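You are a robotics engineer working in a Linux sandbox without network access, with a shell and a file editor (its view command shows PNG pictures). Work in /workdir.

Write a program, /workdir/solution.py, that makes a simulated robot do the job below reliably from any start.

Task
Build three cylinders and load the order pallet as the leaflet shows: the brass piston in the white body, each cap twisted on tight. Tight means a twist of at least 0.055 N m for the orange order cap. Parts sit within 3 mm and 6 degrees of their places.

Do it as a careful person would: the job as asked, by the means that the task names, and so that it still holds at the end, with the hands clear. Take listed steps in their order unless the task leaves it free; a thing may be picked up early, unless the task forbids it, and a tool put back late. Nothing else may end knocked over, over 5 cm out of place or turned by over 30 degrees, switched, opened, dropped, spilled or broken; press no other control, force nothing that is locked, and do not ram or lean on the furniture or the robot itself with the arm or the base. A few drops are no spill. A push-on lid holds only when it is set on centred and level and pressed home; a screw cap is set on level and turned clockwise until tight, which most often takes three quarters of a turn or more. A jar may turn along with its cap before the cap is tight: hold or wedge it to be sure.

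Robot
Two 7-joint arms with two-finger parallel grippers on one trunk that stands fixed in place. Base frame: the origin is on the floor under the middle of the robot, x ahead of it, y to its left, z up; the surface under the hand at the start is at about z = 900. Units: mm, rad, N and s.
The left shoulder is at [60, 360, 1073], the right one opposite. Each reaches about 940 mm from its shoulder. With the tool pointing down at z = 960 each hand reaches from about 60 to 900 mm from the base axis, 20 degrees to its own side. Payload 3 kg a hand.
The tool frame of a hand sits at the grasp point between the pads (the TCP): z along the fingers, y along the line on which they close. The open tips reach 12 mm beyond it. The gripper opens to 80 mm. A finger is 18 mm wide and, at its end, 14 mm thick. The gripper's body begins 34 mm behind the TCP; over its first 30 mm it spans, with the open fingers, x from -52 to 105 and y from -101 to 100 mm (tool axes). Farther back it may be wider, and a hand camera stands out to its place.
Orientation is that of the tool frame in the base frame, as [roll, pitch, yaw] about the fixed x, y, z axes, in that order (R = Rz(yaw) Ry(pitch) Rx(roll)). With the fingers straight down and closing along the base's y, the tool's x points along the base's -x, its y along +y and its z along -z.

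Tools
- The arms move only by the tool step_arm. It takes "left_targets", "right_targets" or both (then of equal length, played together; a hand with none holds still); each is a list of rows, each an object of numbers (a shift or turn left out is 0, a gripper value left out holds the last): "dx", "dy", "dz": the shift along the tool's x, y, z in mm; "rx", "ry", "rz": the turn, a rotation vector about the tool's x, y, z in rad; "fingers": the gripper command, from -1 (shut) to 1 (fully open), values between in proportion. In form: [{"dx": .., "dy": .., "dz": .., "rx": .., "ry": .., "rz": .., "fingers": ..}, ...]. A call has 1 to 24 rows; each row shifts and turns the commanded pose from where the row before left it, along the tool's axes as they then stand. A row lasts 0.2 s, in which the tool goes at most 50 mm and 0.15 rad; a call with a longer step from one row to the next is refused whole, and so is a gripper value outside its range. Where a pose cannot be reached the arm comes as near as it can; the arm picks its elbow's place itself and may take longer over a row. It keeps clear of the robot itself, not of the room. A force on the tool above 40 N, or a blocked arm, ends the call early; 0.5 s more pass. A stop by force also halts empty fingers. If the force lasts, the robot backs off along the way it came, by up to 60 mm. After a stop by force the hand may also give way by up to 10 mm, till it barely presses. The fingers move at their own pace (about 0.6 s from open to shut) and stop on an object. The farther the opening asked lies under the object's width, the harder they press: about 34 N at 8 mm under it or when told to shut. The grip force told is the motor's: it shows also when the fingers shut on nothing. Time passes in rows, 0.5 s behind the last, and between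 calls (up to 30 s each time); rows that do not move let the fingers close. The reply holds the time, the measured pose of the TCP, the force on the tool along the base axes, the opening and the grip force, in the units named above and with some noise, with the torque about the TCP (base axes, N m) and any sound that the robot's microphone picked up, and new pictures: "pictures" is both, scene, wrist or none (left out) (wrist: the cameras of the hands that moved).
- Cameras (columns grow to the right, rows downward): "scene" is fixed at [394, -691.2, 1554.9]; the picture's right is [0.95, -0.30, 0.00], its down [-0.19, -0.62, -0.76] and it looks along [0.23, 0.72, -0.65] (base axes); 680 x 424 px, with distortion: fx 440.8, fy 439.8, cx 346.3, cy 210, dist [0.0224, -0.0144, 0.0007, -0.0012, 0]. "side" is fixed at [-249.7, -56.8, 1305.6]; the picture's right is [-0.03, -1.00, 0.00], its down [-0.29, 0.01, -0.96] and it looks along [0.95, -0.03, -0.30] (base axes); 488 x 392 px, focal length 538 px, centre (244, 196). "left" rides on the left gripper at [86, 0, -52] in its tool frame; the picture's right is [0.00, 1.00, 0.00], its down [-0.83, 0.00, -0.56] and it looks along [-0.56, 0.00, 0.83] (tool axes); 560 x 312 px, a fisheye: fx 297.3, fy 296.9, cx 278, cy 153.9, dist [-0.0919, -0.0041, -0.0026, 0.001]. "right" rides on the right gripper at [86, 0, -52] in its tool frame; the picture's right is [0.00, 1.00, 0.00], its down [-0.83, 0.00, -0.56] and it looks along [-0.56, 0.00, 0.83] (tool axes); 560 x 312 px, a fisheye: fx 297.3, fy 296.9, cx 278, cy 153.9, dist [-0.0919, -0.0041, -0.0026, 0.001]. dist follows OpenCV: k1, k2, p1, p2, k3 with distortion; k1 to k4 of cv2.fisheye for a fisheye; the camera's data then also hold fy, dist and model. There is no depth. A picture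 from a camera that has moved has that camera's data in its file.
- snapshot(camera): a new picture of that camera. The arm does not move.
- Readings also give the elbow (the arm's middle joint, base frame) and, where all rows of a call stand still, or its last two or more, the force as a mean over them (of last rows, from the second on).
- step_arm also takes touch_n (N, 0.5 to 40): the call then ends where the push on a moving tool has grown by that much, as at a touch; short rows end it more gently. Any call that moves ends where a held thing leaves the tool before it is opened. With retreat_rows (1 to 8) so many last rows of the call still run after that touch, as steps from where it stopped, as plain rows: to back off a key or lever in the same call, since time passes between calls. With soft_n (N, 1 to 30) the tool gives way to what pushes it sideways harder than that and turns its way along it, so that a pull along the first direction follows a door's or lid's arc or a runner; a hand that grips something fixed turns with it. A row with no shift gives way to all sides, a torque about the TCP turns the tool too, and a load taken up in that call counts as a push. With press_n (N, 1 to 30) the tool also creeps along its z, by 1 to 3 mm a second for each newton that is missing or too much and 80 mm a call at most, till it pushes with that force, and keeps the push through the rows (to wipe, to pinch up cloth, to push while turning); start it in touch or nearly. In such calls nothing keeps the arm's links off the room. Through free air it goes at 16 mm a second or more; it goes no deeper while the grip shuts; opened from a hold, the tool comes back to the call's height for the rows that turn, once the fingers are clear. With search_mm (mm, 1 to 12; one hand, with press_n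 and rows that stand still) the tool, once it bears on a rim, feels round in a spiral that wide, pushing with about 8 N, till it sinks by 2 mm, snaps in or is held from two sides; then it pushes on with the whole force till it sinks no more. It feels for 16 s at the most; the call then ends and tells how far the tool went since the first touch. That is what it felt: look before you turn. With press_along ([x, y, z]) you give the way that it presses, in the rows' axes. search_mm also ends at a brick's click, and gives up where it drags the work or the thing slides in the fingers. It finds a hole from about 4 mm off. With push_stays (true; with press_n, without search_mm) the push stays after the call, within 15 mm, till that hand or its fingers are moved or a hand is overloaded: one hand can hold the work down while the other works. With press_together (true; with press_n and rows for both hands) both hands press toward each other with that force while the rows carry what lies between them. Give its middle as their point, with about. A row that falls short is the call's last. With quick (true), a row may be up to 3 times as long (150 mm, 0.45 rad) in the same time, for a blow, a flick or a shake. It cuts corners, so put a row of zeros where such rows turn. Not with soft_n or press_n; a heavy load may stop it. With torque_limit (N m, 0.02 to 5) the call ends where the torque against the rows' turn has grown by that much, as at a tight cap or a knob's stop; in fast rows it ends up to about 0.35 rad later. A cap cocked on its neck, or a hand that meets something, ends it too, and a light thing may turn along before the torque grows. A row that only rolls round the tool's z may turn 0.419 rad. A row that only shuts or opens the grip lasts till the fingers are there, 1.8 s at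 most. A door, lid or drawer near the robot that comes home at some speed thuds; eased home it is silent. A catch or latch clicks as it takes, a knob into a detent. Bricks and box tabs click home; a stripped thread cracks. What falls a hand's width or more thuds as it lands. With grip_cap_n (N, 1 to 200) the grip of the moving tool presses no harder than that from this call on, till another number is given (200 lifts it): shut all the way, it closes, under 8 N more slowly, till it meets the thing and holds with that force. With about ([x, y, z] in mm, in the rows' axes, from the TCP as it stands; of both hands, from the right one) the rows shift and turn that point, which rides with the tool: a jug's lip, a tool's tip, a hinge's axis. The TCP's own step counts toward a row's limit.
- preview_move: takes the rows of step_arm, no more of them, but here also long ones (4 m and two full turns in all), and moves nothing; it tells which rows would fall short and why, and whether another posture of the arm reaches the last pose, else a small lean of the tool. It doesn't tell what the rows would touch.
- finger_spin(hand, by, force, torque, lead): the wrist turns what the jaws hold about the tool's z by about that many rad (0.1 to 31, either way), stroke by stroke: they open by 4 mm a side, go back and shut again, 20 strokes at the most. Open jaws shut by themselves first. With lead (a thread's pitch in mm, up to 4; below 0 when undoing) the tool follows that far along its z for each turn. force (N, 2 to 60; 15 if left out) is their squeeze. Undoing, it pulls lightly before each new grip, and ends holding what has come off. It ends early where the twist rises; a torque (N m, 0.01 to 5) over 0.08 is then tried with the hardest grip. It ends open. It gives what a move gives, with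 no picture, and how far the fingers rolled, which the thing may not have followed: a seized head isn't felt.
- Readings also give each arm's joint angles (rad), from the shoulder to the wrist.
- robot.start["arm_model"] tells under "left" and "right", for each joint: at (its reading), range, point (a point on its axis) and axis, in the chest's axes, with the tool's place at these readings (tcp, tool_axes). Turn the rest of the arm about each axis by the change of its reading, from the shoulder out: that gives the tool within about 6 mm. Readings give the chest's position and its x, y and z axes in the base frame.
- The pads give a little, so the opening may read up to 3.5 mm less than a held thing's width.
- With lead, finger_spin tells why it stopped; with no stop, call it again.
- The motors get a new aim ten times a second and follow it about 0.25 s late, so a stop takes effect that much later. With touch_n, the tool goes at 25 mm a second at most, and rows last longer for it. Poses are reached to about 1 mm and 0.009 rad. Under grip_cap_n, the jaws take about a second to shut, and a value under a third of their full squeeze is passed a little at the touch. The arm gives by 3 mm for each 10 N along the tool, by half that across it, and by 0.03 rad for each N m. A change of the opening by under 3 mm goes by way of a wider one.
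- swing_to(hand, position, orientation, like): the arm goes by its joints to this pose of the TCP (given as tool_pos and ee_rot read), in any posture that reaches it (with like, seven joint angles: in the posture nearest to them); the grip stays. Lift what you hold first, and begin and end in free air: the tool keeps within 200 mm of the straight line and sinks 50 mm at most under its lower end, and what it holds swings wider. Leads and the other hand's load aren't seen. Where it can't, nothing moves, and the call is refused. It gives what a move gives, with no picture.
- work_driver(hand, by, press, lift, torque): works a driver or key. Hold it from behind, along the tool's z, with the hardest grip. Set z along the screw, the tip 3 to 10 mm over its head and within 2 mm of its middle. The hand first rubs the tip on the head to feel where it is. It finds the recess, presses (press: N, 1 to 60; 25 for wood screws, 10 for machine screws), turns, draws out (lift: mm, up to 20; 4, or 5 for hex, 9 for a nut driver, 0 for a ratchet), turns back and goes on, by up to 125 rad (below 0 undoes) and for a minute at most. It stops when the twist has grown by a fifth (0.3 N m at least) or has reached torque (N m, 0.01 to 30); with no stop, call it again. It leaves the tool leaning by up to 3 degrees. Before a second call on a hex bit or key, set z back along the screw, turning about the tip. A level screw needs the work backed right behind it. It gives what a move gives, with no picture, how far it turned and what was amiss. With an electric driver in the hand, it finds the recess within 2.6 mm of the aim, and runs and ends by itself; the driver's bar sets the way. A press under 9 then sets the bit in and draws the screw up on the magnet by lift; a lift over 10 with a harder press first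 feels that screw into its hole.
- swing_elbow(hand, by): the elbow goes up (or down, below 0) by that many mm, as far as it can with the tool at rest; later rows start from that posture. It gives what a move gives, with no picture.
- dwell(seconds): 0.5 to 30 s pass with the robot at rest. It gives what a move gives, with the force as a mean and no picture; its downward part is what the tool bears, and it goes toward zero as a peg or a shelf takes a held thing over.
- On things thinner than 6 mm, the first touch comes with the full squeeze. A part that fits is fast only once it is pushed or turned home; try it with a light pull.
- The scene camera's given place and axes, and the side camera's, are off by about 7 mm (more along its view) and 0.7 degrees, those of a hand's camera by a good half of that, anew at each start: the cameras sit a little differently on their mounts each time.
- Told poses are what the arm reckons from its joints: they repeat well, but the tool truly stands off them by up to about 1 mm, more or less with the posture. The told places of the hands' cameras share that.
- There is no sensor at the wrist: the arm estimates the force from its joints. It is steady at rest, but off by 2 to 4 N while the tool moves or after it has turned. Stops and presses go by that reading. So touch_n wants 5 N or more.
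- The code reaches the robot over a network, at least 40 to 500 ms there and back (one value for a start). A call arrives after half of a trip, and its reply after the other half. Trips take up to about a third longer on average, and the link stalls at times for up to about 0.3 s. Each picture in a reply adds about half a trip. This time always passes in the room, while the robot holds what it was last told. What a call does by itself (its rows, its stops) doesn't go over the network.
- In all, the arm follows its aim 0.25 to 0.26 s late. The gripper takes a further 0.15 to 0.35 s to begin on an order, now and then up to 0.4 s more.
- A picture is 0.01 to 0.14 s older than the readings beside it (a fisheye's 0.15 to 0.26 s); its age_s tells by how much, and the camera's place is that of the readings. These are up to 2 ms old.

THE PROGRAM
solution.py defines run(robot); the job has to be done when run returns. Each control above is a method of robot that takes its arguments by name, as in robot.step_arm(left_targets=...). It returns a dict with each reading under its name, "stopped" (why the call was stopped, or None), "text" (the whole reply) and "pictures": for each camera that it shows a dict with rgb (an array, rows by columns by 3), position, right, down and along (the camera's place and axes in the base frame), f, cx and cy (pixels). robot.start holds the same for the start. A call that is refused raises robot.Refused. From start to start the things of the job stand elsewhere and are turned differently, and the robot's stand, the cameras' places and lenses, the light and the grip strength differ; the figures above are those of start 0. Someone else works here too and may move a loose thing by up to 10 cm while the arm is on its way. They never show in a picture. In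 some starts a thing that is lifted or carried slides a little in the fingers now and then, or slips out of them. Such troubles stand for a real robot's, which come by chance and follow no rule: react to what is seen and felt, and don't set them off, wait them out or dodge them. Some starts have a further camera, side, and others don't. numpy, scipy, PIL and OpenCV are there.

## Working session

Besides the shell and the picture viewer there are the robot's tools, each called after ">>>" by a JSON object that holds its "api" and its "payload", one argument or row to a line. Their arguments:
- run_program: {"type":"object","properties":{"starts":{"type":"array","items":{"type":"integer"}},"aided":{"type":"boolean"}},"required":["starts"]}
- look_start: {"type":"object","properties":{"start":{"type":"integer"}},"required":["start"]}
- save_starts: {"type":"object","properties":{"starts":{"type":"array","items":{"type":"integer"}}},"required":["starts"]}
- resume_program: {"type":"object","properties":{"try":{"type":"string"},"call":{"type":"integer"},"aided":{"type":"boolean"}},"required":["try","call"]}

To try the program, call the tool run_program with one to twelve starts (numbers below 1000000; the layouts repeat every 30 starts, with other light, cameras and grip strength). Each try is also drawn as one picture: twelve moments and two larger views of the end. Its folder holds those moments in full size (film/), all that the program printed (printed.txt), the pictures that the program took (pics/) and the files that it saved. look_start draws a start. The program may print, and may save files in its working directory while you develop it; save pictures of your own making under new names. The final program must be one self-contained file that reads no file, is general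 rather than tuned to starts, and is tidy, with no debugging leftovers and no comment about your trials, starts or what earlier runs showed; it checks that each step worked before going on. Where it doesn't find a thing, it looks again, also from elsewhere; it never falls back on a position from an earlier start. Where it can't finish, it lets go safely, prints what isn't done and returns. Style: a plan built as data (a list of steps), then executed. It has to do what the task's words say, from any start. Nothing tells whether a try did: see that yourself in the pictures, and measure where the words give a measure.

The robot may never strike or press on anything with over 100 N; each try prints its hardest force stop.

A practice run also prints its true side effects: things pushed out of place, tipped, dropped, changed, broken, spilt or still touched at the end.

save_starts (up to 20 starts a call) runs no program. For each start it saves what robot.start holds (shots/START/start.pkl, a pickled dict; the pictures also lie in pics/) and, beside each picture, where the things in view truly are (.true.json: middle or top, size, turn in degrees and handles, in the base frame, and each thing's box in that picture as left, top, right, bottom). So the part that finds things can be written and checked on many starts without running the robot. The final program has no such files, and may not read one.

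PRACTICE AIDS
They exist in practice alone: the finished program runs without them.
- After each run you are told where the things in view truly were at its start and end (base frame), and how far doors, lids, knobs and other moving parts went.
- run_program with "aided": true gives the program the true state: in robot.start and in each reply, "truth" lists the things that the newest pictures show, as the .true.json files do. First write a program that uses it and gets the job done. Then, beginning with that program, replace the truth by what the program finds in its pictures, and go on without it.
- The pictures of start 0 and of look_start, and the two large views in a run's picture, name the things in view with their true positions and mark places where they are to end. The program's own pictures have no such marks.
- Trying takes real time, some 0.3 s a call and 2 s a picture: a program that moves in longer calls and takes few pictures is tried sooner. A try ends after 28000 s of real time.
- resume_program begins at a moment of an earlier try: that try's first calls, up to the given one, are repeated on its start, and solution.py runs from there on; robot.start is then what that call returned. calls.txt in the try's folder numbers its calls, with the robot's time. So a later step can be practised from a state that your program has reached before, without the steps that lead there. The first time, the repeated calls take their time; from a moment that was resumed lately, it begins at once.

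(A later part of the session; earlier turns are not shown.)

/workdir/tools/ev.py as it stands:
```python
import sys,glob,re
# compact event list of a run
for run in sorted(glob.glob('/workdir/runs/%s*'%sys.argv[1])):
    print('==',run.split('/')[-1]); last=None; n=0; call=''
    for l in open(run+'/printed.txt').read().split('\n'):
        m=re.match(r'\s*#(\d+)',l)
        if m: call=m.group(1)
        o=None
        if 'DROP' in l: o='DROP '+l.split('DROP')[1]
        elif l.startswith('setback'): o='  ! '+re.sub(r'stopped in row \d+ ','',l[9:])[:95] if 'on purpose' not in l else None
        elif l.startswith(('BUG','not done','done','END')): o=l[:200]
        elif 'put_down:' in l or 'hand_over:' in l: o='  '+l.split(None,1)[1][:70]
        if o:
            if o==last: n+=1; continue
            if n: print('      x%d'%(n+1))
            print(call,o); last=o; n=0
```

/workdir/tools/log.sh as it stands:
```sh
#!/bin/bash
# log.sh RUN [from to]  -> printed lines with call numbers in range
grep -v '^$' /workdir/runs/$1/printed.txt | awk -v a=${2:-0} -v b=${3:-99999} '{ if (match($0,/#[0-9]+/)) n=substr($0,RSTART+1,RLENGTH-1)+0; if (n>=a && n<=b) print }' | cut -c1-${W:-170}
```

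```bash
cd /workdir; python3 tools/ev.py 037; tools/log.sh 037_start235 0 110 | head -90
```

```text
== 037_start235
133   ! load the spring (blue pocket): the spring is not where it was seen
319   put_down: [('data carrier', 0.77, 19, -231)]
337 done
337 END t 810.5 341
#13   feel_down: short 9.4 err [-0.24  0.98] F [ 2.9  0.4 -0.7]
#14   feel_down: short 9.5 err [-0.05 -0.33] F [ 0.9 -1.2  1.5]
#26   feel_down: short 8.5 err [0.19 0.76] F [ 0.2 -0.3  0.9]
#27   feel_down: short 8.5 err [-0.08 -0.7 ] F [ 0.  -0.9  1.2]
#28   set_up: [('right', array([-5.24, -0.1 ,  5.39]), array([-0.19, -0.46, -0.17]), array([0., 0., 0.])), ('left', array([4.03, 0.87, 6.03]), array([-0.33, -0.04, -0.22]
#35   measure: v24 0.91 [886.95 144.06 900.5 ] lean 0  T blue [887, 146] y-147 t0 z[900, 925]
#36   measure: v25 0.90 [887.   143.91 900.5 ] lean 0  T blue [887, 146] y-147 t0 z[900, 925]
#36   verify: True [('blue body', 0.9, 15, 264)]
#36   survey: [('cap', 0.96, 126, -269), ('cap', 0.96, -44, -162), ('red piston', 0.96, 102, -84), ('cap', 0.96, -28, -283), ('red piston', 0.95, 92, -34), ('brass piston
#36 t117 pick> left blue body at [ 15.09 264.33   0.  ] cost 2.6 h-114 p-0.39 open 54
#38   measure: v26 0.93 [886.62 143.76 900.5 ] lean 0  T blue [887, 146] y-147 t0 z[900, 925]
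#39   measure: v27 0.94 [886.51 143.72 900.5 ] lean 0  T blue [887, 146] y-147 t0 z[900, 925]
#41   feel_down: short -0.5 err [0.29 0.65] F [-1.1  2.2 -0.2]
#42   pick: w38.9 held [-5.74  0.04 24.19] ax [22.47 -0.19]
#45   feel_down: short -0.1 err [-0.2  -0.33] F [ 0.2 -0.3 -1.8]
#46   feel_down: short 7.9 err [ 2.79 -0.23] F [0.9 1.  0.9]
#47   feel_down: short 7.7 err [3.24 0.51] F [ 0.5 -0.1  0.5]
#48   gauge: v28 aside 3.2 held [-9.28 -0.64 24.53] ax [22.47 -0.19] w38.9
#49   measure_mouth: v29 pallet [688.88 -30.73] -44.93 h95 p-0.39
#50   feel_down: short -0.1 err [ 0.24 -0.05] F [0.4 0.3 0.1]
#51   feel_down: short 1.7 err [ 1.02 -0.34] F [0.4 1.3 2.4]
#53   place: v30 T blue [624, -47] y61 t0 z[934, 959]
#53   measure_mouth: v30 pallet [689.08 -31.  ] -45.11 h94 p-0.39
#53   evidence: v30 blue body blue 0.89
#53 t169 pick> left white body at [  2.71 128.94   3.9 ] cost 0.7 h-84 p-0.00 open 54
#55   measure: v31 0.94 [781.88  56.82 904.4 ] lean 0  T white [782, 59] y4 t0 z[904, 926]
#56   measure: v32 0.92 [781.53  56.64 904.4 ] lean 0  T white [782, 59] y4 t0 z[904, 926]
#58   feel_down: short 0.3 err [-0.42  0.05] F [0.5 0.2 0. ]
#59   pick: w38.9 held [ 0.42 -0.04 23.2 ] ax [0.11 0.21]
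#61   feel_down: short -0.5 err [0.02 0.26] F [-0.8 -1.4 -0.1]
#62   feel_down: short 5.2 err [0.05 0.13] F [1.  0.3 0.9]
#63   feel_down: short 5.2 err [0.05 0.13] F [ 0.5 -0.1  0.5]
#64   gauge: v33 aside 2.7 held [-1.48  1.9  22.4 ] ax [0.11 0.21] w38.9
#65   measure_mouth: v34 pallet [689.27 -31.55] -45.02 h5 p-0.00
#66   feel_down: short -0.9 err [-0.22 -0.66] F [-0.7  1.2  0.1]
#67   feel_down: short 1.8 err [-0.56  0.35] F [-1.   1.1  2.2]
#69   place: v35 T white [672, -94] y94 t0 z[934, 957]
#69   measure_mouth: v35 pallet [689.35 -31.55] -45.00 h5 p-0.00
#69   evidence: v35 white body white 0.92
#69 t202 pick> left green body at [-102.95  147.46    0.  ] cost 0.6 h-4 p-0.10 open 54
#70   measure: v36 0.95 [721.47 145.4  900.5 ] lean 0  T green [721, 147] y148 t0 z[900, 925]
#71   measure: v37 0.94 [721.69 145.45 900.5 ] lean 0  T green [721, 147] y148 t0 z[900, 925]
#73   feel_down: short -0.2 err [0.32 0.21] F [ 0.   1.2 -0.9]
#74   pick: w38.9 held [-1.73 -0.04 25.56] ax [6.01 0.2 ]
#76   feel_down: short -0.4 err [-0.05 -0.39] F [ 0.4  0.8 -0.2]
#77   feel_down: short 6.1 err [0.77 0.01] F [ 0.1  0.1 -0.7]
#78   feel_down: short 6.1 err [0.77 0.11] F [ 0.2 -0.3  0.2]
#79   gauge: v38 aside 1.7 held [-0.35 -1.09 25.8 ] ax [6.01 0.2 ] w38.9
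#80   measure_mouth: v39 pallet [688.16 -31.34] -45.43 h-139 p-0.10
#81   feel_down: short -0.4 err [0.35 0.34] F [ 0.2 -0.7  1. ]
#82   feel_down: short 1.3 err [-0.09  0.2 ] F [-2.3  0.7  3.4]
#84   place: v40 T green [752, -13] y14 t0 z[934, 959]
#84   measure_mouth: v40 pallet [688.37 -31.64] -45.20 h-139 p-0.11
#84   evidence: v40 green body green 0.92
#84 t231 pick> right red piston at [102.54 -84.95   0.  ] cost 0.3 h5 p-0.00 open 21
#86   measure: v41 0.97 [ 700.77 -164.2   900.5 ] lean 0  T red [700, -162] y-54 t0 z[900, 921]
#87   measure: v42 0.98 [ 700.56 -163.98  900.5 ] lean 0  T red [700, -162] y-54 t0 z[900, 921]
#89   feel_down: short -0.3 err [-0.4 -0.6] F [ 0.7  2.3 -0.7]
#90   pick: w6.6 held [ 0.4   0.04 25.6 ] ax [-0.11 -0.21]
#92   feel_down: short -0.3 err [-0.08  0.1 ] F [-0.6 -2.   1.1]
#93   feel_down: short 5.9 err [-0.04  0.3 ] F [-0.1 -0.5  0.5]
#94   feel_down: short 5.9 err [-0.49 -0.24] F [0.3 0.2 0.1]
#95   gauge: v43 aside 1.2 held [ 0.4  -1.18 25.5 ] ax [-0.11 -0.21] w6.6
#96   measure_mouth: v44 pallet [688.94 -31.26] -45.11 body [-0.66 -0.76] h5 p0.00
#97   feel_down: short -0.6 err [0.42 0.37] F [1.2 0.9 0.6]
#98   feel_down: short -0.4 err [ 0.02 -0.73] F [-0.9 -2.  -1.5]
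#100   place: v45 T blue [624, -48] y61 t0 z[934, 959] | red [624, -47] y-53 t0 z[937, 958]
#100   measure_mouth: v45 pallet [688.91 -31.21] -45.20 body [-0.46 -0.82] h5 p0.00
#100   evidence: v45 red piston blue 1.00
#100 t267 pick> right brass piston at [  56.53 -233.54    3.9 ] cost 0.0 h-4 p-0.00 open 21
#101   measure: v46 0.98 [ 562.51 -235.88  904.4 ] lean 0  T brass [562, -234] y100 t0 z[904, 925]
#102   measure: v47 0.98 [ 562.23 -235.8   904.4 ] lean 0  T brass [562, -234] y100 t0 z[904, 925]
#104   feel_down: short 0.1 err [-0.49  0.15] F [0.3 3.6 1.7]
#105   pick: w6.6 held [ 0.49  0.01 26.  ] ax [ 0.11 -0.03]
#107   feel_down: short 0.1 err [0.09 0.41] F [-0.1 -1.7  1.7]
#108   feel_down: short 6.2 err [-0.32  0.45] F [-2.   2.  -0.8]
#109   feel_down: short 6.1 err [-0.03  0.06] F [0.  0.4 0.3]
#110   gauge: v48 aside 0.8 held [ 0.12 -0.72 26.1 ] ax [ 0.11 -0.03] w6.6
```

View /workdir/runs/037_start235/film.png

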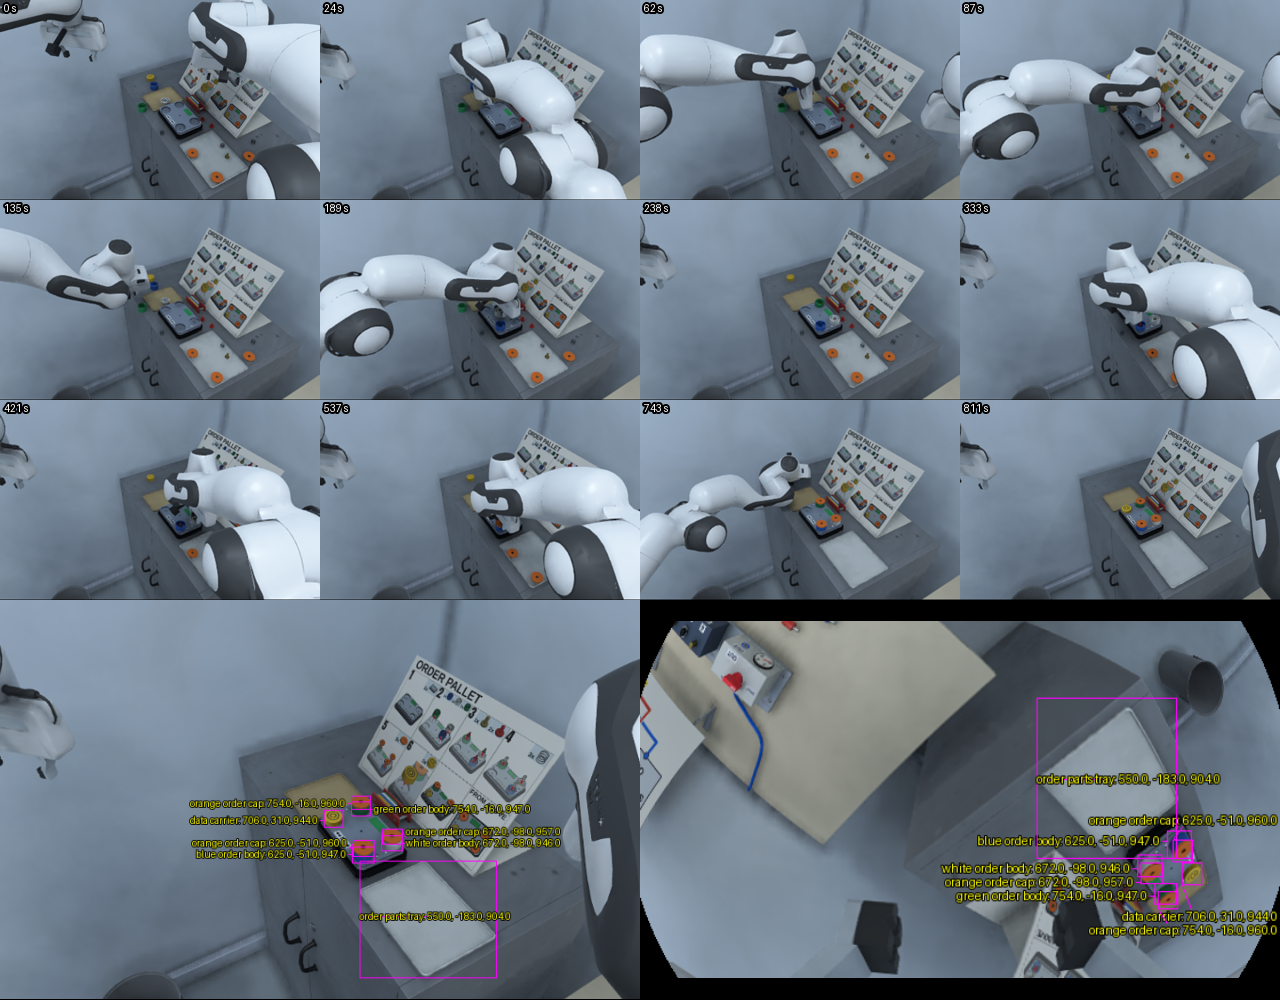

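```bash
cd /workdir && tools/log.sh 037_start235 | grep 'pick>' ; echo; cat runs/036_start235/printed.txt | grep -v '^$' | head -30; sed -n 28,60p runs/036_start235/calls.txt | cut -c1-160; cat exp/f1.py; cat exp/par.py; ls exp
```

```text
#36 t117 pick> left blue body at [ 15.09 264.33   0.  ] cost 2.6 h-114 p-0.39 open 54
#53 t169 pick> left white body at [  2.71 128.94   3.9 ] cost 0.7 h-84 p-0.00 open 54
#69 t202 pick> left green body at [-102.95  147.46    0.  ] cost 0.6 h-4 p-0.10 open 54
#84 t231 pick> right red piston at [102.54 -84.95   0.  ] cost 0.3 h5 p-0.00 open 21
#100 t267 pick> right brass piston at [  56.53 -233.54    3.9 ] cost 0.0 h-4 p-0.00 open 21
#115 t294 pick> right red piston at [ 92.44 -34.23   0.  ] cost 0.6 h-14 p-0.00 open 21
#130 t320 pick> right spring at [-93.14 -20.17   0.  ] cost 0.2 h-174 p-0.00 open 28
#140 t354 pick> right spring at [-86.57   9.4    0.  ] cost 0.0 h-4 p-0.00 open 28
#155 t388 pick> right spring at [  72.01 -187.56    3.9 ] cost 1.9 h-4 p-0.00 open 28
#170 t423 pick> right spring at [ 187.05 -227.47    0.  ] cost 3.2 h35 p0.30 open 28
#186 t457 pick> right cap at [ 126.34 -269.47    0.  ] cost 0.0 h-4 p-0.00 open 54
#225 t548 pick> right cap at [ -44.08 -162.61    3.9 ] cost 3.8 h25 p-0.00 open 54
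#264 t639 pick> right cap at [ -28.5  -283.03    3.9 ] cost 4.2 h-4 p-0.00 open 54
#303 t720 pick> left data carrier at [ 31.74 342.43   0.  ] cost 1.9 h-114 p-0.70 open 54
#319 t767 pick> left data carrier at [  19.86 -231.9     3.9 ] cost 0.2 h-4 p-0.00 open 54

setback, load the blue body (blue pocket): the blue body is not where it was seen
setback, load the blue body (blue pocket): no blue body is in sight and in reach
setback, load the blue body (blue pocket): no blue body is in sight and in reach
not done: load the blue body (blue pocket); load the red piston (blue pocket); load the spring (blue pocket); load the cap (blue pocket); tighten the cap (blue pocket); inspect the cap (blue pocket)
28 86.6 s step_arm
29 89.8 s step_arm
30 92.5 s step_arm
31 94.5 s step_arm
32 96.7 s step_arm
33 99.1 s step_arm
34 101.0 s step_arm
35 136.5 s step_arm
36 138.2 s step_arm
37 139.5 s step_arm
38 140.2 s step_arm
39 145.2 s step_arm
40 148.2 s step_arm
41 151.1 s step_arm
42 153.9 s step_arm
43 157.8 s step_arm
44 160.9 s step_arm
45 165.2 s step_arm
46 168.3 s step_arm
47 171.3 s step_arm
48 174.1 s step_arm
49 176.2 s step_arm
50 178.9 s step_arm
51 180.9 s step_arm
52 183.4 s step_arm
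53 185.3 s step_arm
54 202.5 s step_arm
55 219.9 s step_arm
56 222.7 s step_arm
57 224.7 s step_arm
58 227.3 s step_arm
59 229.2 s step_arm
60 245.6 s step_arm
def run(robot):
    import traceback
    robot,job=restore(robot,'024_start13',CALL); c=job.cell
    _grip=Arm.grip
    def grip(s,o):
        r=_grip(s,o)
        if abs(s.tool.axis[2])<0.5:
            print('   level grip',s.name,r,s.read('contact_force'),s.read('joint angles'),s.read('elbow'))
            robot.snapshot(camera='scene'); s.look()
        return r
    Arm.grip=grip
    try:
        for name in ('cap','blue body','data carrier'):
            parts=[p for p in c.loose if p.name==name]
            while not c.pick(cheapest([c.direct_grasp(p,'blue') for p in parts])): pass
            c.hand_over(); c.put_down()
            p=c.loose[-1]; v=c.look_at(p.middle,160,c.site.heading); print('view',v.index,_near(robot,p.middle),ribbed(v,p))
    except Exception: print('BUG',traceback.format_exc())
    finish(robot,job)
SEED=1
CHANCE={'body':0.25,'piston':0.4,'spring':0.6,'cap':0.8,'carrier':0.5}
base.py
base2.py
d1.py
drop.py
e1.py
e2.py
e20.py
e3.py
e4.py
e5.py
e6.py
e7.py
e8.py
f1.py
full.py
par.py
r1.py
r2.py
tw.py
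tw2.py
tw3.py
```

```bash
cd /workdir && cat src/h_job.py; cat src/f1_cell.py; cat src/z_dev.py
```

```text
# ---------------------------------------------------------------- the job

@dataclass(frozen=True)
class Step:
    action: str
    part: str
    pocket: str = ''
    optional: bool = False

    def __str__(self):
        return f'{self.action} the {self.part}' + (f' ({self.pocket} pocket)' if self.pocket else '')


PLAN = [
    Step('find', 'pallet'),
    Step('calibrate', 'cameras'),
    Step('survey', 'table'),
    Step('clear', 'room beside the pallet', optional=True),
    *(Step('load', f'{colour} body', colour) for colour in CYLINDERS),
    *(Step('load', piston, colour) for colour, piston in CYLINDERS.items()),
    *(Step('load', 'spring', colour) for colour in CYLINDERS),
    *(Step(action, 'cap', colour) for colour in CYLINDERS for action in ('load', 'tighten')),
    Step('load', 'data carrier', 'carrier'),
    *(Step('inspect', 'cap', colour) for colour in CYLINDERS),
]
ATTEMPTS, SEARCHES = 16, 2


class Job:
    """Carries out the plan.  Each action tells whether its step is done yet, or raises a Setback."""

    def __init__(self, robot):
        self.cell = Hands(robot)
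        self.needed = Counter(step.part for step in PLAN if step.action == 'load')  # less those that are given up
        self.misses = Counter()  # how often the whole table was searched in vain for a kind of part
        self.setback = None  # one that has not been recovered from yet
        self.trouble_spot = None  # where the hand was at the last setback
        self.assumed = set()  # parts taken to be in their pockets on faint evidence; that is done only once

    def find(self, step):
        self.cell.find_pallet()
        return True

    def calibrate(self, step):
        self.cell.set_up()
        return True

    def survey(self, step):
        self.cell.survey(self.needed)
        return True

    def clear(self, step):
        grasp = self.cell.rescue_grasp()
        if grasp is not None and self.cell.pick(grasp):
            self.cell.put_down('white')
        return grasp is None

    def retrace(self, step):
        """Looks for a lost part; tells whether it turns out to be in its place already."""
        cell, place = self.cell, (step.part, step.pocket)
        if cell.confirm(*place, least=SURE):
            return True
        if not cell.seek(self.needed, step.part, self.trouble_spot):
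            cell.survey(self.needed)
        if cell.missing(self.needed)[step.part]:
            if place not in self.assumed and cell.confirm(*place, least=FAINT):
                self.assumed.add(place)
                return True
            self.misses[step.part] += 1
            if self.misses[step.part] < SEARCHES:
                cell.trust(step.part)
            else:
                self.needed[step.part] -= 1
        return False

    def load(self, step):
        cell = self.cell
        if cell.missing(self.needed)[step.part] and self.retrace(step):
            return True
        parts = [part for part in cell.loose if part.name == step.part]
        parts = [part for part in parts if part.middle[2] > cell.table + 30] or parts  # clear the pallet first
        direct = cheapest([NO_GRASP, *(cell.direct_grasp(part, step.pocket) for part in parts)])
        relay = cheapest([NO_GRASP, *(cell.relay_grasp(part) for part in parts if direct.cost > AWKWARD)])
        if relay.cost + RELAY_COST < direct.cost:
            if cell.pick(relay):
                if relay.part.inverted:
                    cell.hand_over()
                cell.put_down(step.pocket)
            return False
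        if direct is NO_GRASP:
            if any(cell.make_room(part) for part in parts):
                return False
            if parts:
                cell.survey(self.needed)
            raise Lost(f'no {step.part} is in sight and in reach')
        if not cell.pick(direct):
            return False
        if not cell.confirm(step.part, step.pocket, cell.place(step.pocket)):
            raise Setback(f'the {step.part} is not in its place')
        return True

    def tighten(self, step):
        cell = self.cell
        if cell.stacks[step.pocket][-1].name == step.part or self.load(step):
            cell.tighten(step.pocket)
        return cell.is_tight(step.pocket)

    def inspect(self, step):
        stack = self.cell.stacks[step.pocket]
        if stack[-1].name == step.part:
            stack.pop()
        return self.cell.confirm(step.part, step.pocket)

    def free_hand(self):
        """Sets down what the hand holds, or else just opens it, and lifts it clear."""
        cell, arm = self.cell, self.cell.active
        if cell.holds():
            cell.put_down()
        elif arm is not None:
            cell.held = None
            arm.grip(arm.opening + 10)
            arm.go(arm.tool.at_height(max(arm.tool.p[2], cell.table + CARRY_HEIGHT)))

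    def recover(self):
        """Gets the hand empty and clear, and finds again what has been moved."""
        cell, setback = self.cell, self.setback
        if isinstance(setback, Gone):
            cell.loose.remove(setback.part)
        self.setback = None
        self.free_hand()
        if cell.workers:
            cell.recheck_pallet()
        elif cell.pallet is not None:
            cell.find_pallet()
        if isinstance(setback, Gone):
            cell.seek(self.needed, setback.part.name, setback.part.pose.p)

    def persist(self, step):
        """Tries a step until it has worked; tells whether it did."""
        searches = 0
        for _ in range(ATTEMPTS):
            try:
                if self.setback is not None:
                    self.recover()
                if getattr(self, step.action)(step):
                    return True
            except Exception as setback:
                print(f'setback, {step}: {setback}')
                self.setback, self.trouble_spot = setback, self.cell.active and self.cell.active.tool.p
                searches += isinstance(setback, Lost)
                if searches == SEARCHES:
                    break
        return False

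    def withdraw(self):
        """Lets go of what is still held, as low as the hand gets, and takes both hands away."""
        cell = self.cell
        with suppress(Setback):
            self.free_hand()
        if cell.holds():
            arm = cell.active
            arm.feel_down(arm.tool.at_height(cell.table + FINGER_TIP))
            arm.grip(arm.opening + 10)
        for arm in cell.arms:
            cell.park(arm)

    def carry_out(self):
        """Goes through the plan; a step is left out if one that it builds on has failed."""
        undone = []
        for step in PLAN:
            blocked = any(other.pocket in ('', step.pocket) for other in undone)
            if (blocked or not self.persist(step)) and not step.optional:
                undone.append(step)
        print('not done: ' + '; '.join(map(str, undone)) if undone else 'done')
        self.withdraw()


def run(robot):
    Job(robot).carry_out()


# ---------------------------------------------------------------- the work place

TABLE = 900.0
CARRY_HEIGHT = 105.0
HEADINGS = np.radians(np.arange(0, 360, 15))
HOME_JOINTS = [0, -0.5, 0, 2.2, 0, 1.5, 0]


class Cell:
    """The two arms and all that is known of the things on the table."""

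    def __init__(self, robot):
        self.robot = robot
        self.arms = [Arm(robot, 'left'), Arm(robot, 'right')]
        self.workers, self.active = [], None  # the arms with calibrated cameras, and the one that moved last
        self.held = None  # the part in the active hand, with its pose in the tool frame
        self.pallet = self.easel = self.wall = self.site = None
        self.trays, self.fixtures, self.loose = [], [], []
        self.doubtful = []  # what may be parts that lie in an odd way
        self.stacks = {pocket: [] for pocket in POCKETS}
        self.twists = {pocket: [] for pocket in POCKETS}  # what each pull on a cap took
        self.table = TABLE

    @property
    def loaded(self):
        return [part for stack in self.stacks.values() for part in stack]

    def things(self, *without):
        everything = [self.pallet, self.easel, self.wall, *self.fixtures, *self.loose, *self.loaded]
        return [thing for thing in everything if thing is not None and thing not in without]

    def cloud(self, *without):
        return np.vstack([np.zeros((0, 3))] + [thing.cloud for thing in self.things(*without)])

    # moving about

    def hub(self, arm, pose, height, front):
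        """A place near pose where the hand can turn freely: nearer the shoulder, between front and the leaflet."""
        out = (pose.p - arm.reach.shoulder) * [1, 1, 0]
        point = arm.reach.shoulder + unit(out) * np.clip(np.linalg.norm(out), 400, 620)
        if self.site is not None:
            x, y, _ = self.site.local(point)
            point = self.site([np.clip(x, front, 10), y, 0])
        return Pose(np.array([*point[:2], height]), pose.R)

    def route(self, arm, goal):
        """Poses that lead to goal: up, across at a safe height, and down."""
        start, cloud, reach, best = arm.aim, self.cloud(), arm.reach, (-math.inf, None)
        if gap(start.p, goal.p) < 5 and np.linalg.norm(turn_vector(start.R.T @ goal.R)) < 0.05:
            return reach.between(start, goal)
        low = self.table + CARRY_HEIGHT
        a, b = (pose.at_height(max(pose.p[2], low)) for pose in (start, goal))
        ways, fronts = [[]], (-45, -math.inf) if self.held else (-math.inf,)  # a load should stay over the table
        for height, front in product((max(a.p[2], b.p[2]), low + 90), fronts):
            near, far = self.hub(arm, a, height, front), self.hub(arm, b, height, front)
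            ways += [[far], [near], [near, far], [near, Pose(near.p, far.R)], [Pose(far.p, near.R), far]]
        for way in ways:
            stations = [a, *way, b]
            across = [pose for p, q in zip(stations, stations[1:]) for pose in reach.between(p, q)]
            rolls = [reach.posture(pose)[4] for pose in (a, *across)]
            room = min([reach.clearance(pose, 60, cloud, self.table) for pose in across[:-1]], default=40)
            merit = min(room, 15) - 20 * sum(reach.strain(pose) == math.inf for pose in across[:-1])
            merit -= 100 * (np.abs(np.diff(rolls)).max(initial=0) > 1)
            if merit > best[0]:
                up = reach.between(start, a) if a.p[2] > start.p[2] + 0.5 else []
                best = merit, up + across + (reach.between(b, goal) if b.p[2] > goal.p[2] + 0.5 else [])
            if merit >= 15:
                break
        return best[1]

    def travel(self, arm, goal, opening=None, look=False):
        """Takes an arm to goal, and the other out of its way first."""
        for other in self.arms:
            if other is not arm:
                self.park(other, wide=gap(goal.p, other.home.p) < 350 or other.parked_wide)
        self.active = arm
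        self.bring(arm, goal, opening, look)

    def bring(self, arm, goal, opening=None, look=False):
        """Takes an arm to goal, while the other stays where it is."""
        arm.parked_wide = False
        for _ in range(2):
            stopped = arm.follow(self.route(arm, goal), opening=opening, look=look)
            if not stopped and np.linalg.norm(arm.tool.p - goal.p) < 3:
                return
            if stopped == 'out of reach':
                self.untangle(arm)
            elif stopped:
                break
        arm.reach.snags.append(goal)
        raise Setback(stopped or 'the arm did not get there')

    def untangle(self, arm):
        """Gets an arm that is stuck at a joint's limit back to its home, in its usual posture."""
        arm.go(arm.tool.at_height(max(arm.tool.p[2], arm.home.p[2])))
        arm.go(arm.home)
        try:
            arm.reply = self.robot.swing_to(hand=arm.name, position=(arm.home.p + arm.shift).tolist(), like=HOME_JOINTS,
                                            orientation=Rotation.from_matrix(arm.home.R).as_euler('xyz').tolist())
        except self.robot.Refused as refusal:
            raise Setback(str(refusal))
        arm.aim, arm.doubt = arm.tool, 2.0

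    def park(self, arm, wide=False):
        """Takes an arm out of the way: to its home, or farther out to its side."""
        goal, arm.parked_wide = arm.home.moved(np.array([-90, 240 * arm.reach.side, 0]) * wide), wide
        if np.linalg.norm(arm.aim.p - goal.p) > 20:
            arm.follow(self.route(arm, goal))

    def viewpoints(self, arm, point, distance, headings, pitches):
        """The tool poses, with their strain, from which the camera sees point in its middle."""
        cloud, found = self.cloud(), []
        for heading in headings:
            for pitch in pitches:
                R = fingers_down(heading, pitch)
                tool = Pose(point - R @ (CAMERA_PLACE + distance * CAMERA_AXIS), R)
                strain = max(arm.reach.strain(pose) for pose in (tool, tool.raised(15)))
                if strain < 1 and arm.reach.clearance(tool, 80, cloud, self.table) > 18:
                    found.append((strain, tool))
        return found

    def hidden(self, point, tool, *without):
        """Whether a known thing stands between a point and the camera of this tool pose."""
        return any(thing.hides(tool(CAMERA_PLACE), point[None])[0] for thing in self.things(*without))

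    def look_at(self, point, distance, heading):
        """A view of point from about this heading, by the arm that finds that easiest, or None."""
        options = []
        for arm in [self.active] if self.held else self.workers or self.arms:
            for strain, tool in self.viewpoints(arm, point, distance, heading + HEADINGS[::2], (-0.15, 0, 0.2)):
                cost = strain + abs(wrap(tool.heading - heading)) + abs(tool.R[2, 0] - 0.15)
                cost += 3 * (distance < 250 and self.hidden(point, tool))
                options.append((cost + 0.5 * (arm is not self.active), arm, tool))
        if not options:
            return None
        _, arm, tool = min(options, key=lambda option: option[0])
        self.travel(arm, tool, opening=None if self.held else 80, look=True)
        return arm.look()

    # the pallet and the cameras

    def spot_pallet(self, view, expected, within=140):
        """The pallet's pose as this view shows it: close to the expected one, or else within that distance of it."""
        poses = [expected.turned(angle).raised(height) for angle in (-0.05, 0, 0.05) for height in (-8, -4, 0, 4, 8)]
        guesses = [search(PALLET, poses, 18, 2, [view], self.loaded, 3)]
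        if guesses[0][0] < 0.5:
            guesses += [far for far in pallet_guesses([view], expected.p[2]) if gap(far[1].p, expected.p) < within]
        fits = [refine(PALLET, pose, [5, 5, 5, 0.02, 0.02, 0.05], [view], self.loaded, (5, 3, 2))
                for _, pose in guesses[:3]]
        pose, share = max(fits, key=lambda fit: fit[1])
        return pose if share > 0.6 else None

    def set_pallet(self, pose):
        """Notes where the pallet is now; its load goes along."""
        pose = flat(*pose.p, pose.heading)
        for thing in self.loaded:
            thing.pose = pose @ self.pallet.pose.inverse() @ thing.pose
        self.pallet = Thing(PALLET, pose)

    def recheck_pallet(self):
        """Looks whether the pallet is still where it was, and follows it if it has been moved."""
        known = self.pallet.pose
        for distance, heading in ((290, 0), (400, 0.8), (400, -0.8)):
            view = self.look_at(known.p, distance, known.heading + heading)
            pose = view and self.spot_pallet(view, known)
            if pose:
                return self.set_pallet(view.level(pose, np.zeros(3), known.p[2]))
        raise Setback('the pallet was not found')

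    def find_pallet(self):
        """Finds the pallet in two pictures that agree: a single one may show the pallet printed on the leaflet."""
        pictures, top = self.robot.start['pictures'], self.table + PALLET_HEIGHT
        hands = [arm.view(pictures[arm.name]) for arm in self.arms if arm.name in pictures]
        fixed = [View(picture) for name, picture in pictures.items() if name in ('scene', 'side')]
        guesses = pallet_guesses(hands, top)[:2] + pallet_guesses(fixed, top)[:2]
        guesses = [pose for score, pose in sorted(guesses, key=lambda guess: -guess[0]) if score > 0.45]
        sweep = [flat(550, y, top) for y in (0, 300, -300)]
        for guess in guesses + sweep:
            for distance in (460, 370) if guess in sweep else (370, 400):
                view = self.look_at(guess.p, distance, guess.heading)
                pose = view and self.spot_pallet(view, guess, 500)
                if pose is None:
                    break
                if guess not in sweep and pose.near(guess, 40, 0.2):
                    self.set_pallet(pose.at_height(top))
                    self.site = self.pallet.pose.at_height(self.table)
                    self.easel = Thing(EASEL, self.site @ flat(130, 35, 0))
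                    self.wall = Thing(WALL, self.site @ flat(0, 450, 0))
                    return
                guess = flat(*pose.p[:2], top, pose.heading)
        raise Setback('the pallet was not found')

    def calibration_poses(self, arm):
        """Reachable views of the pallet that differ as much as they can, in the order of their headings."""
        pallet, options = self.pallet.pose, []
        for distance, pitches in ((175, (0, 0.3)), (185, (-0.3,)), (270, (0,))):
            headings = pallet.heading + np.radians(np.arange(-120, 121, 30))
            options += [(distance, tool) for _, tool in self.viewpoints(arm, pallet.p, distance, headings, pitches)]
        marks = [np.array([*tool.R[:, 1], 2 * tool.R[2, 0], distance / 130]) for distance, tool in options]
        chosen = list(range(min(1, len(options))))
        while chosen and len(chosen) < min(8, len(options)):
            chosen.append(int(np.argmax([min(np.linalg.norm(m - marks[i]) for i in chosen) for m in marks])))
        return sorted((options[i][1] for i in chosen), key=arm.reach.heading)

    def touch_pallet(self, arm):
        """The height of the pallet's plate, felt with the shut fingers."""
        pallet = self.pallet.pose
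        headings = pallet.heading + np.array(sorted(wrap(HEADINGS), key=abs))
        poses = [Pose(pallet([8, 0, FINGER_TIP]), fingers_down(heading)) for heading in headings]
        tool = min(poses, key=lambda pose: arm.reach.strain(pose.raised(60)))
        if arm.reach.strain(tool.raised(60)) == math.inf:
            return None
        self.travel(arm, tool.raised(14), opening=0)
        height = arm.touch(tool, 9)
        arm.go(tool.raised(40))
        return pallet.p[2] + height if abs(height) < 8 else None

    def calibrate(self, arm):
        """Finds how this arm's camera sits on its mount; returns the pallet's pose as this arm tells it."""
        seen, last = [], self.pallet.pose
        for tool in self.calibration_poses(arm):
            self.travel(arm, tool, opening=80, look=True)
            view = arm.look()
            pose = self.spot_pallet(view, last)
            if pose is None:
                continue
            if not pose.near(last, 30, 0.1):
                raise Setback('the pallet has moved')
            seen.append((view, find_edges(PALLET, pose, view, self.loaded, 2)))
            last = flat(*pose.p, pose.heading)
        if len(seen) < 4:
            return None
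        felt = self.touch_pallet(arm)
        start = self.pallet.pose.at_height(felt or self.pallet.pose.p[2])

        def errors(x):
            return np.concatenate([misses(view, start.nudged(x[:6]), marks, view.told.nudged(x[6:]))
                                   for view, marks in seen])

        x, spread = np.zeros(12), np.array([5, 5, 0 if felt else 1, 0, 0, 0.03, 3, 3, 3, 0.01, 0.01, 0.01])
        for scale in (20, 3, 0.7):
            x = solve(errors, x, spread, scale)
        if np.median(np.abs(errors(x))) > 0.8:
            raise Setback('the views of the pallet disagree')
        arm.mount = x[6:]
        return start.nudged(x[:6])

    def set_up(self):
        """Calibrates each arm that reaches the pallet, and brings both into one frame."""
        nearest = sorted(self.arms, key=lambda arm: gap(arm.reach.shoulder, self.pallet.pose.p))
        for arm in nearest:
            if arm in self.workers or self.workers and gap(arm.reach.shoulder, self.pallet.pose.p) > 800:
                continue
            pose = self.calibrate(arm)
            if pose is None:
                continue
            if self.workers:
                arm.shift_frame(pose.p - self.pallet.pose.p)
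            else:
                self.set_pallet(pose)
                self.table = pose.p[2] - PALLET_HEIGHT
                self.site = self.pallet.pose.at_height(self.table)
            self.workers.append(arm)
        if not self.workers:
            raise Setback('no camera could be calibrated')

# ---- development only
import pickle, time, sys
np.set_printoptions(precision=2, suppress=True, linewidth=170)
class Logged:
    def __init__(s, robot):
        s.r = robot; s.start = robot.start; s.Refused = robot.Refused; s.log = []; s.last = robot.start
        for h in ('left','right'):
            if h not in s.start['pictures']: s.start['pictures'][h]=robot.snapshot(camera=h)['pictures'][h]
    def __getattr__(s, name):
        def call(**k):
            r = getattr(s.r, name)(**k)
            if 'clock' in r and 'left_tool_pos' in r: s.last = r
            e = {a: b for a, b in r.items() if a != 'pictures'}
            e['pictures'] = {c: {a: b for a, b in p.items() if a != 'rgb'} for c, p in (r.get('pictures') or {}).items()}
            s.log.append((name, k, e))
            if r.get('stopped') and 'changed by as much' not in r['stopped'] and 'torque grew' not in r['stopped']: print('   #%d stopped: %s' % (len(s.log), r['stopped'][:110]))
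            return r
        return call
VIEWS = []
_view = Arm.view
def _logged_view(self, picture):
    v = _view(self, picture)
    f = sys._getframe(2); names = []
    while f and len(names) < 3: names.append(f.f_code.co_name); f = f.f_back
    v.index = len(VIEWS)
    VIEWS.append(dict(png=cv2.imencode('.png', picture['rgb'])[1], pic={a: b for a, b in picture.items() if a != 'rgb'}, arm=self.name, mount=self.mount.copy(), shift=self.shift.copy(),
                      tool=(self.tool.p, self.tool.R), opening=self.opening, tag=names, call=len(self.robot.log), balance=self.balance, truth=self.robot.last.get('truth')))
    return v
Arm.view = _logged_view
def dump(robot, **extra):
    pickle.dump(dict(log=robot.log, views=VIEWS, **extra), open('log.pkl', 'wb'))
    print('\n' * 3000)
```

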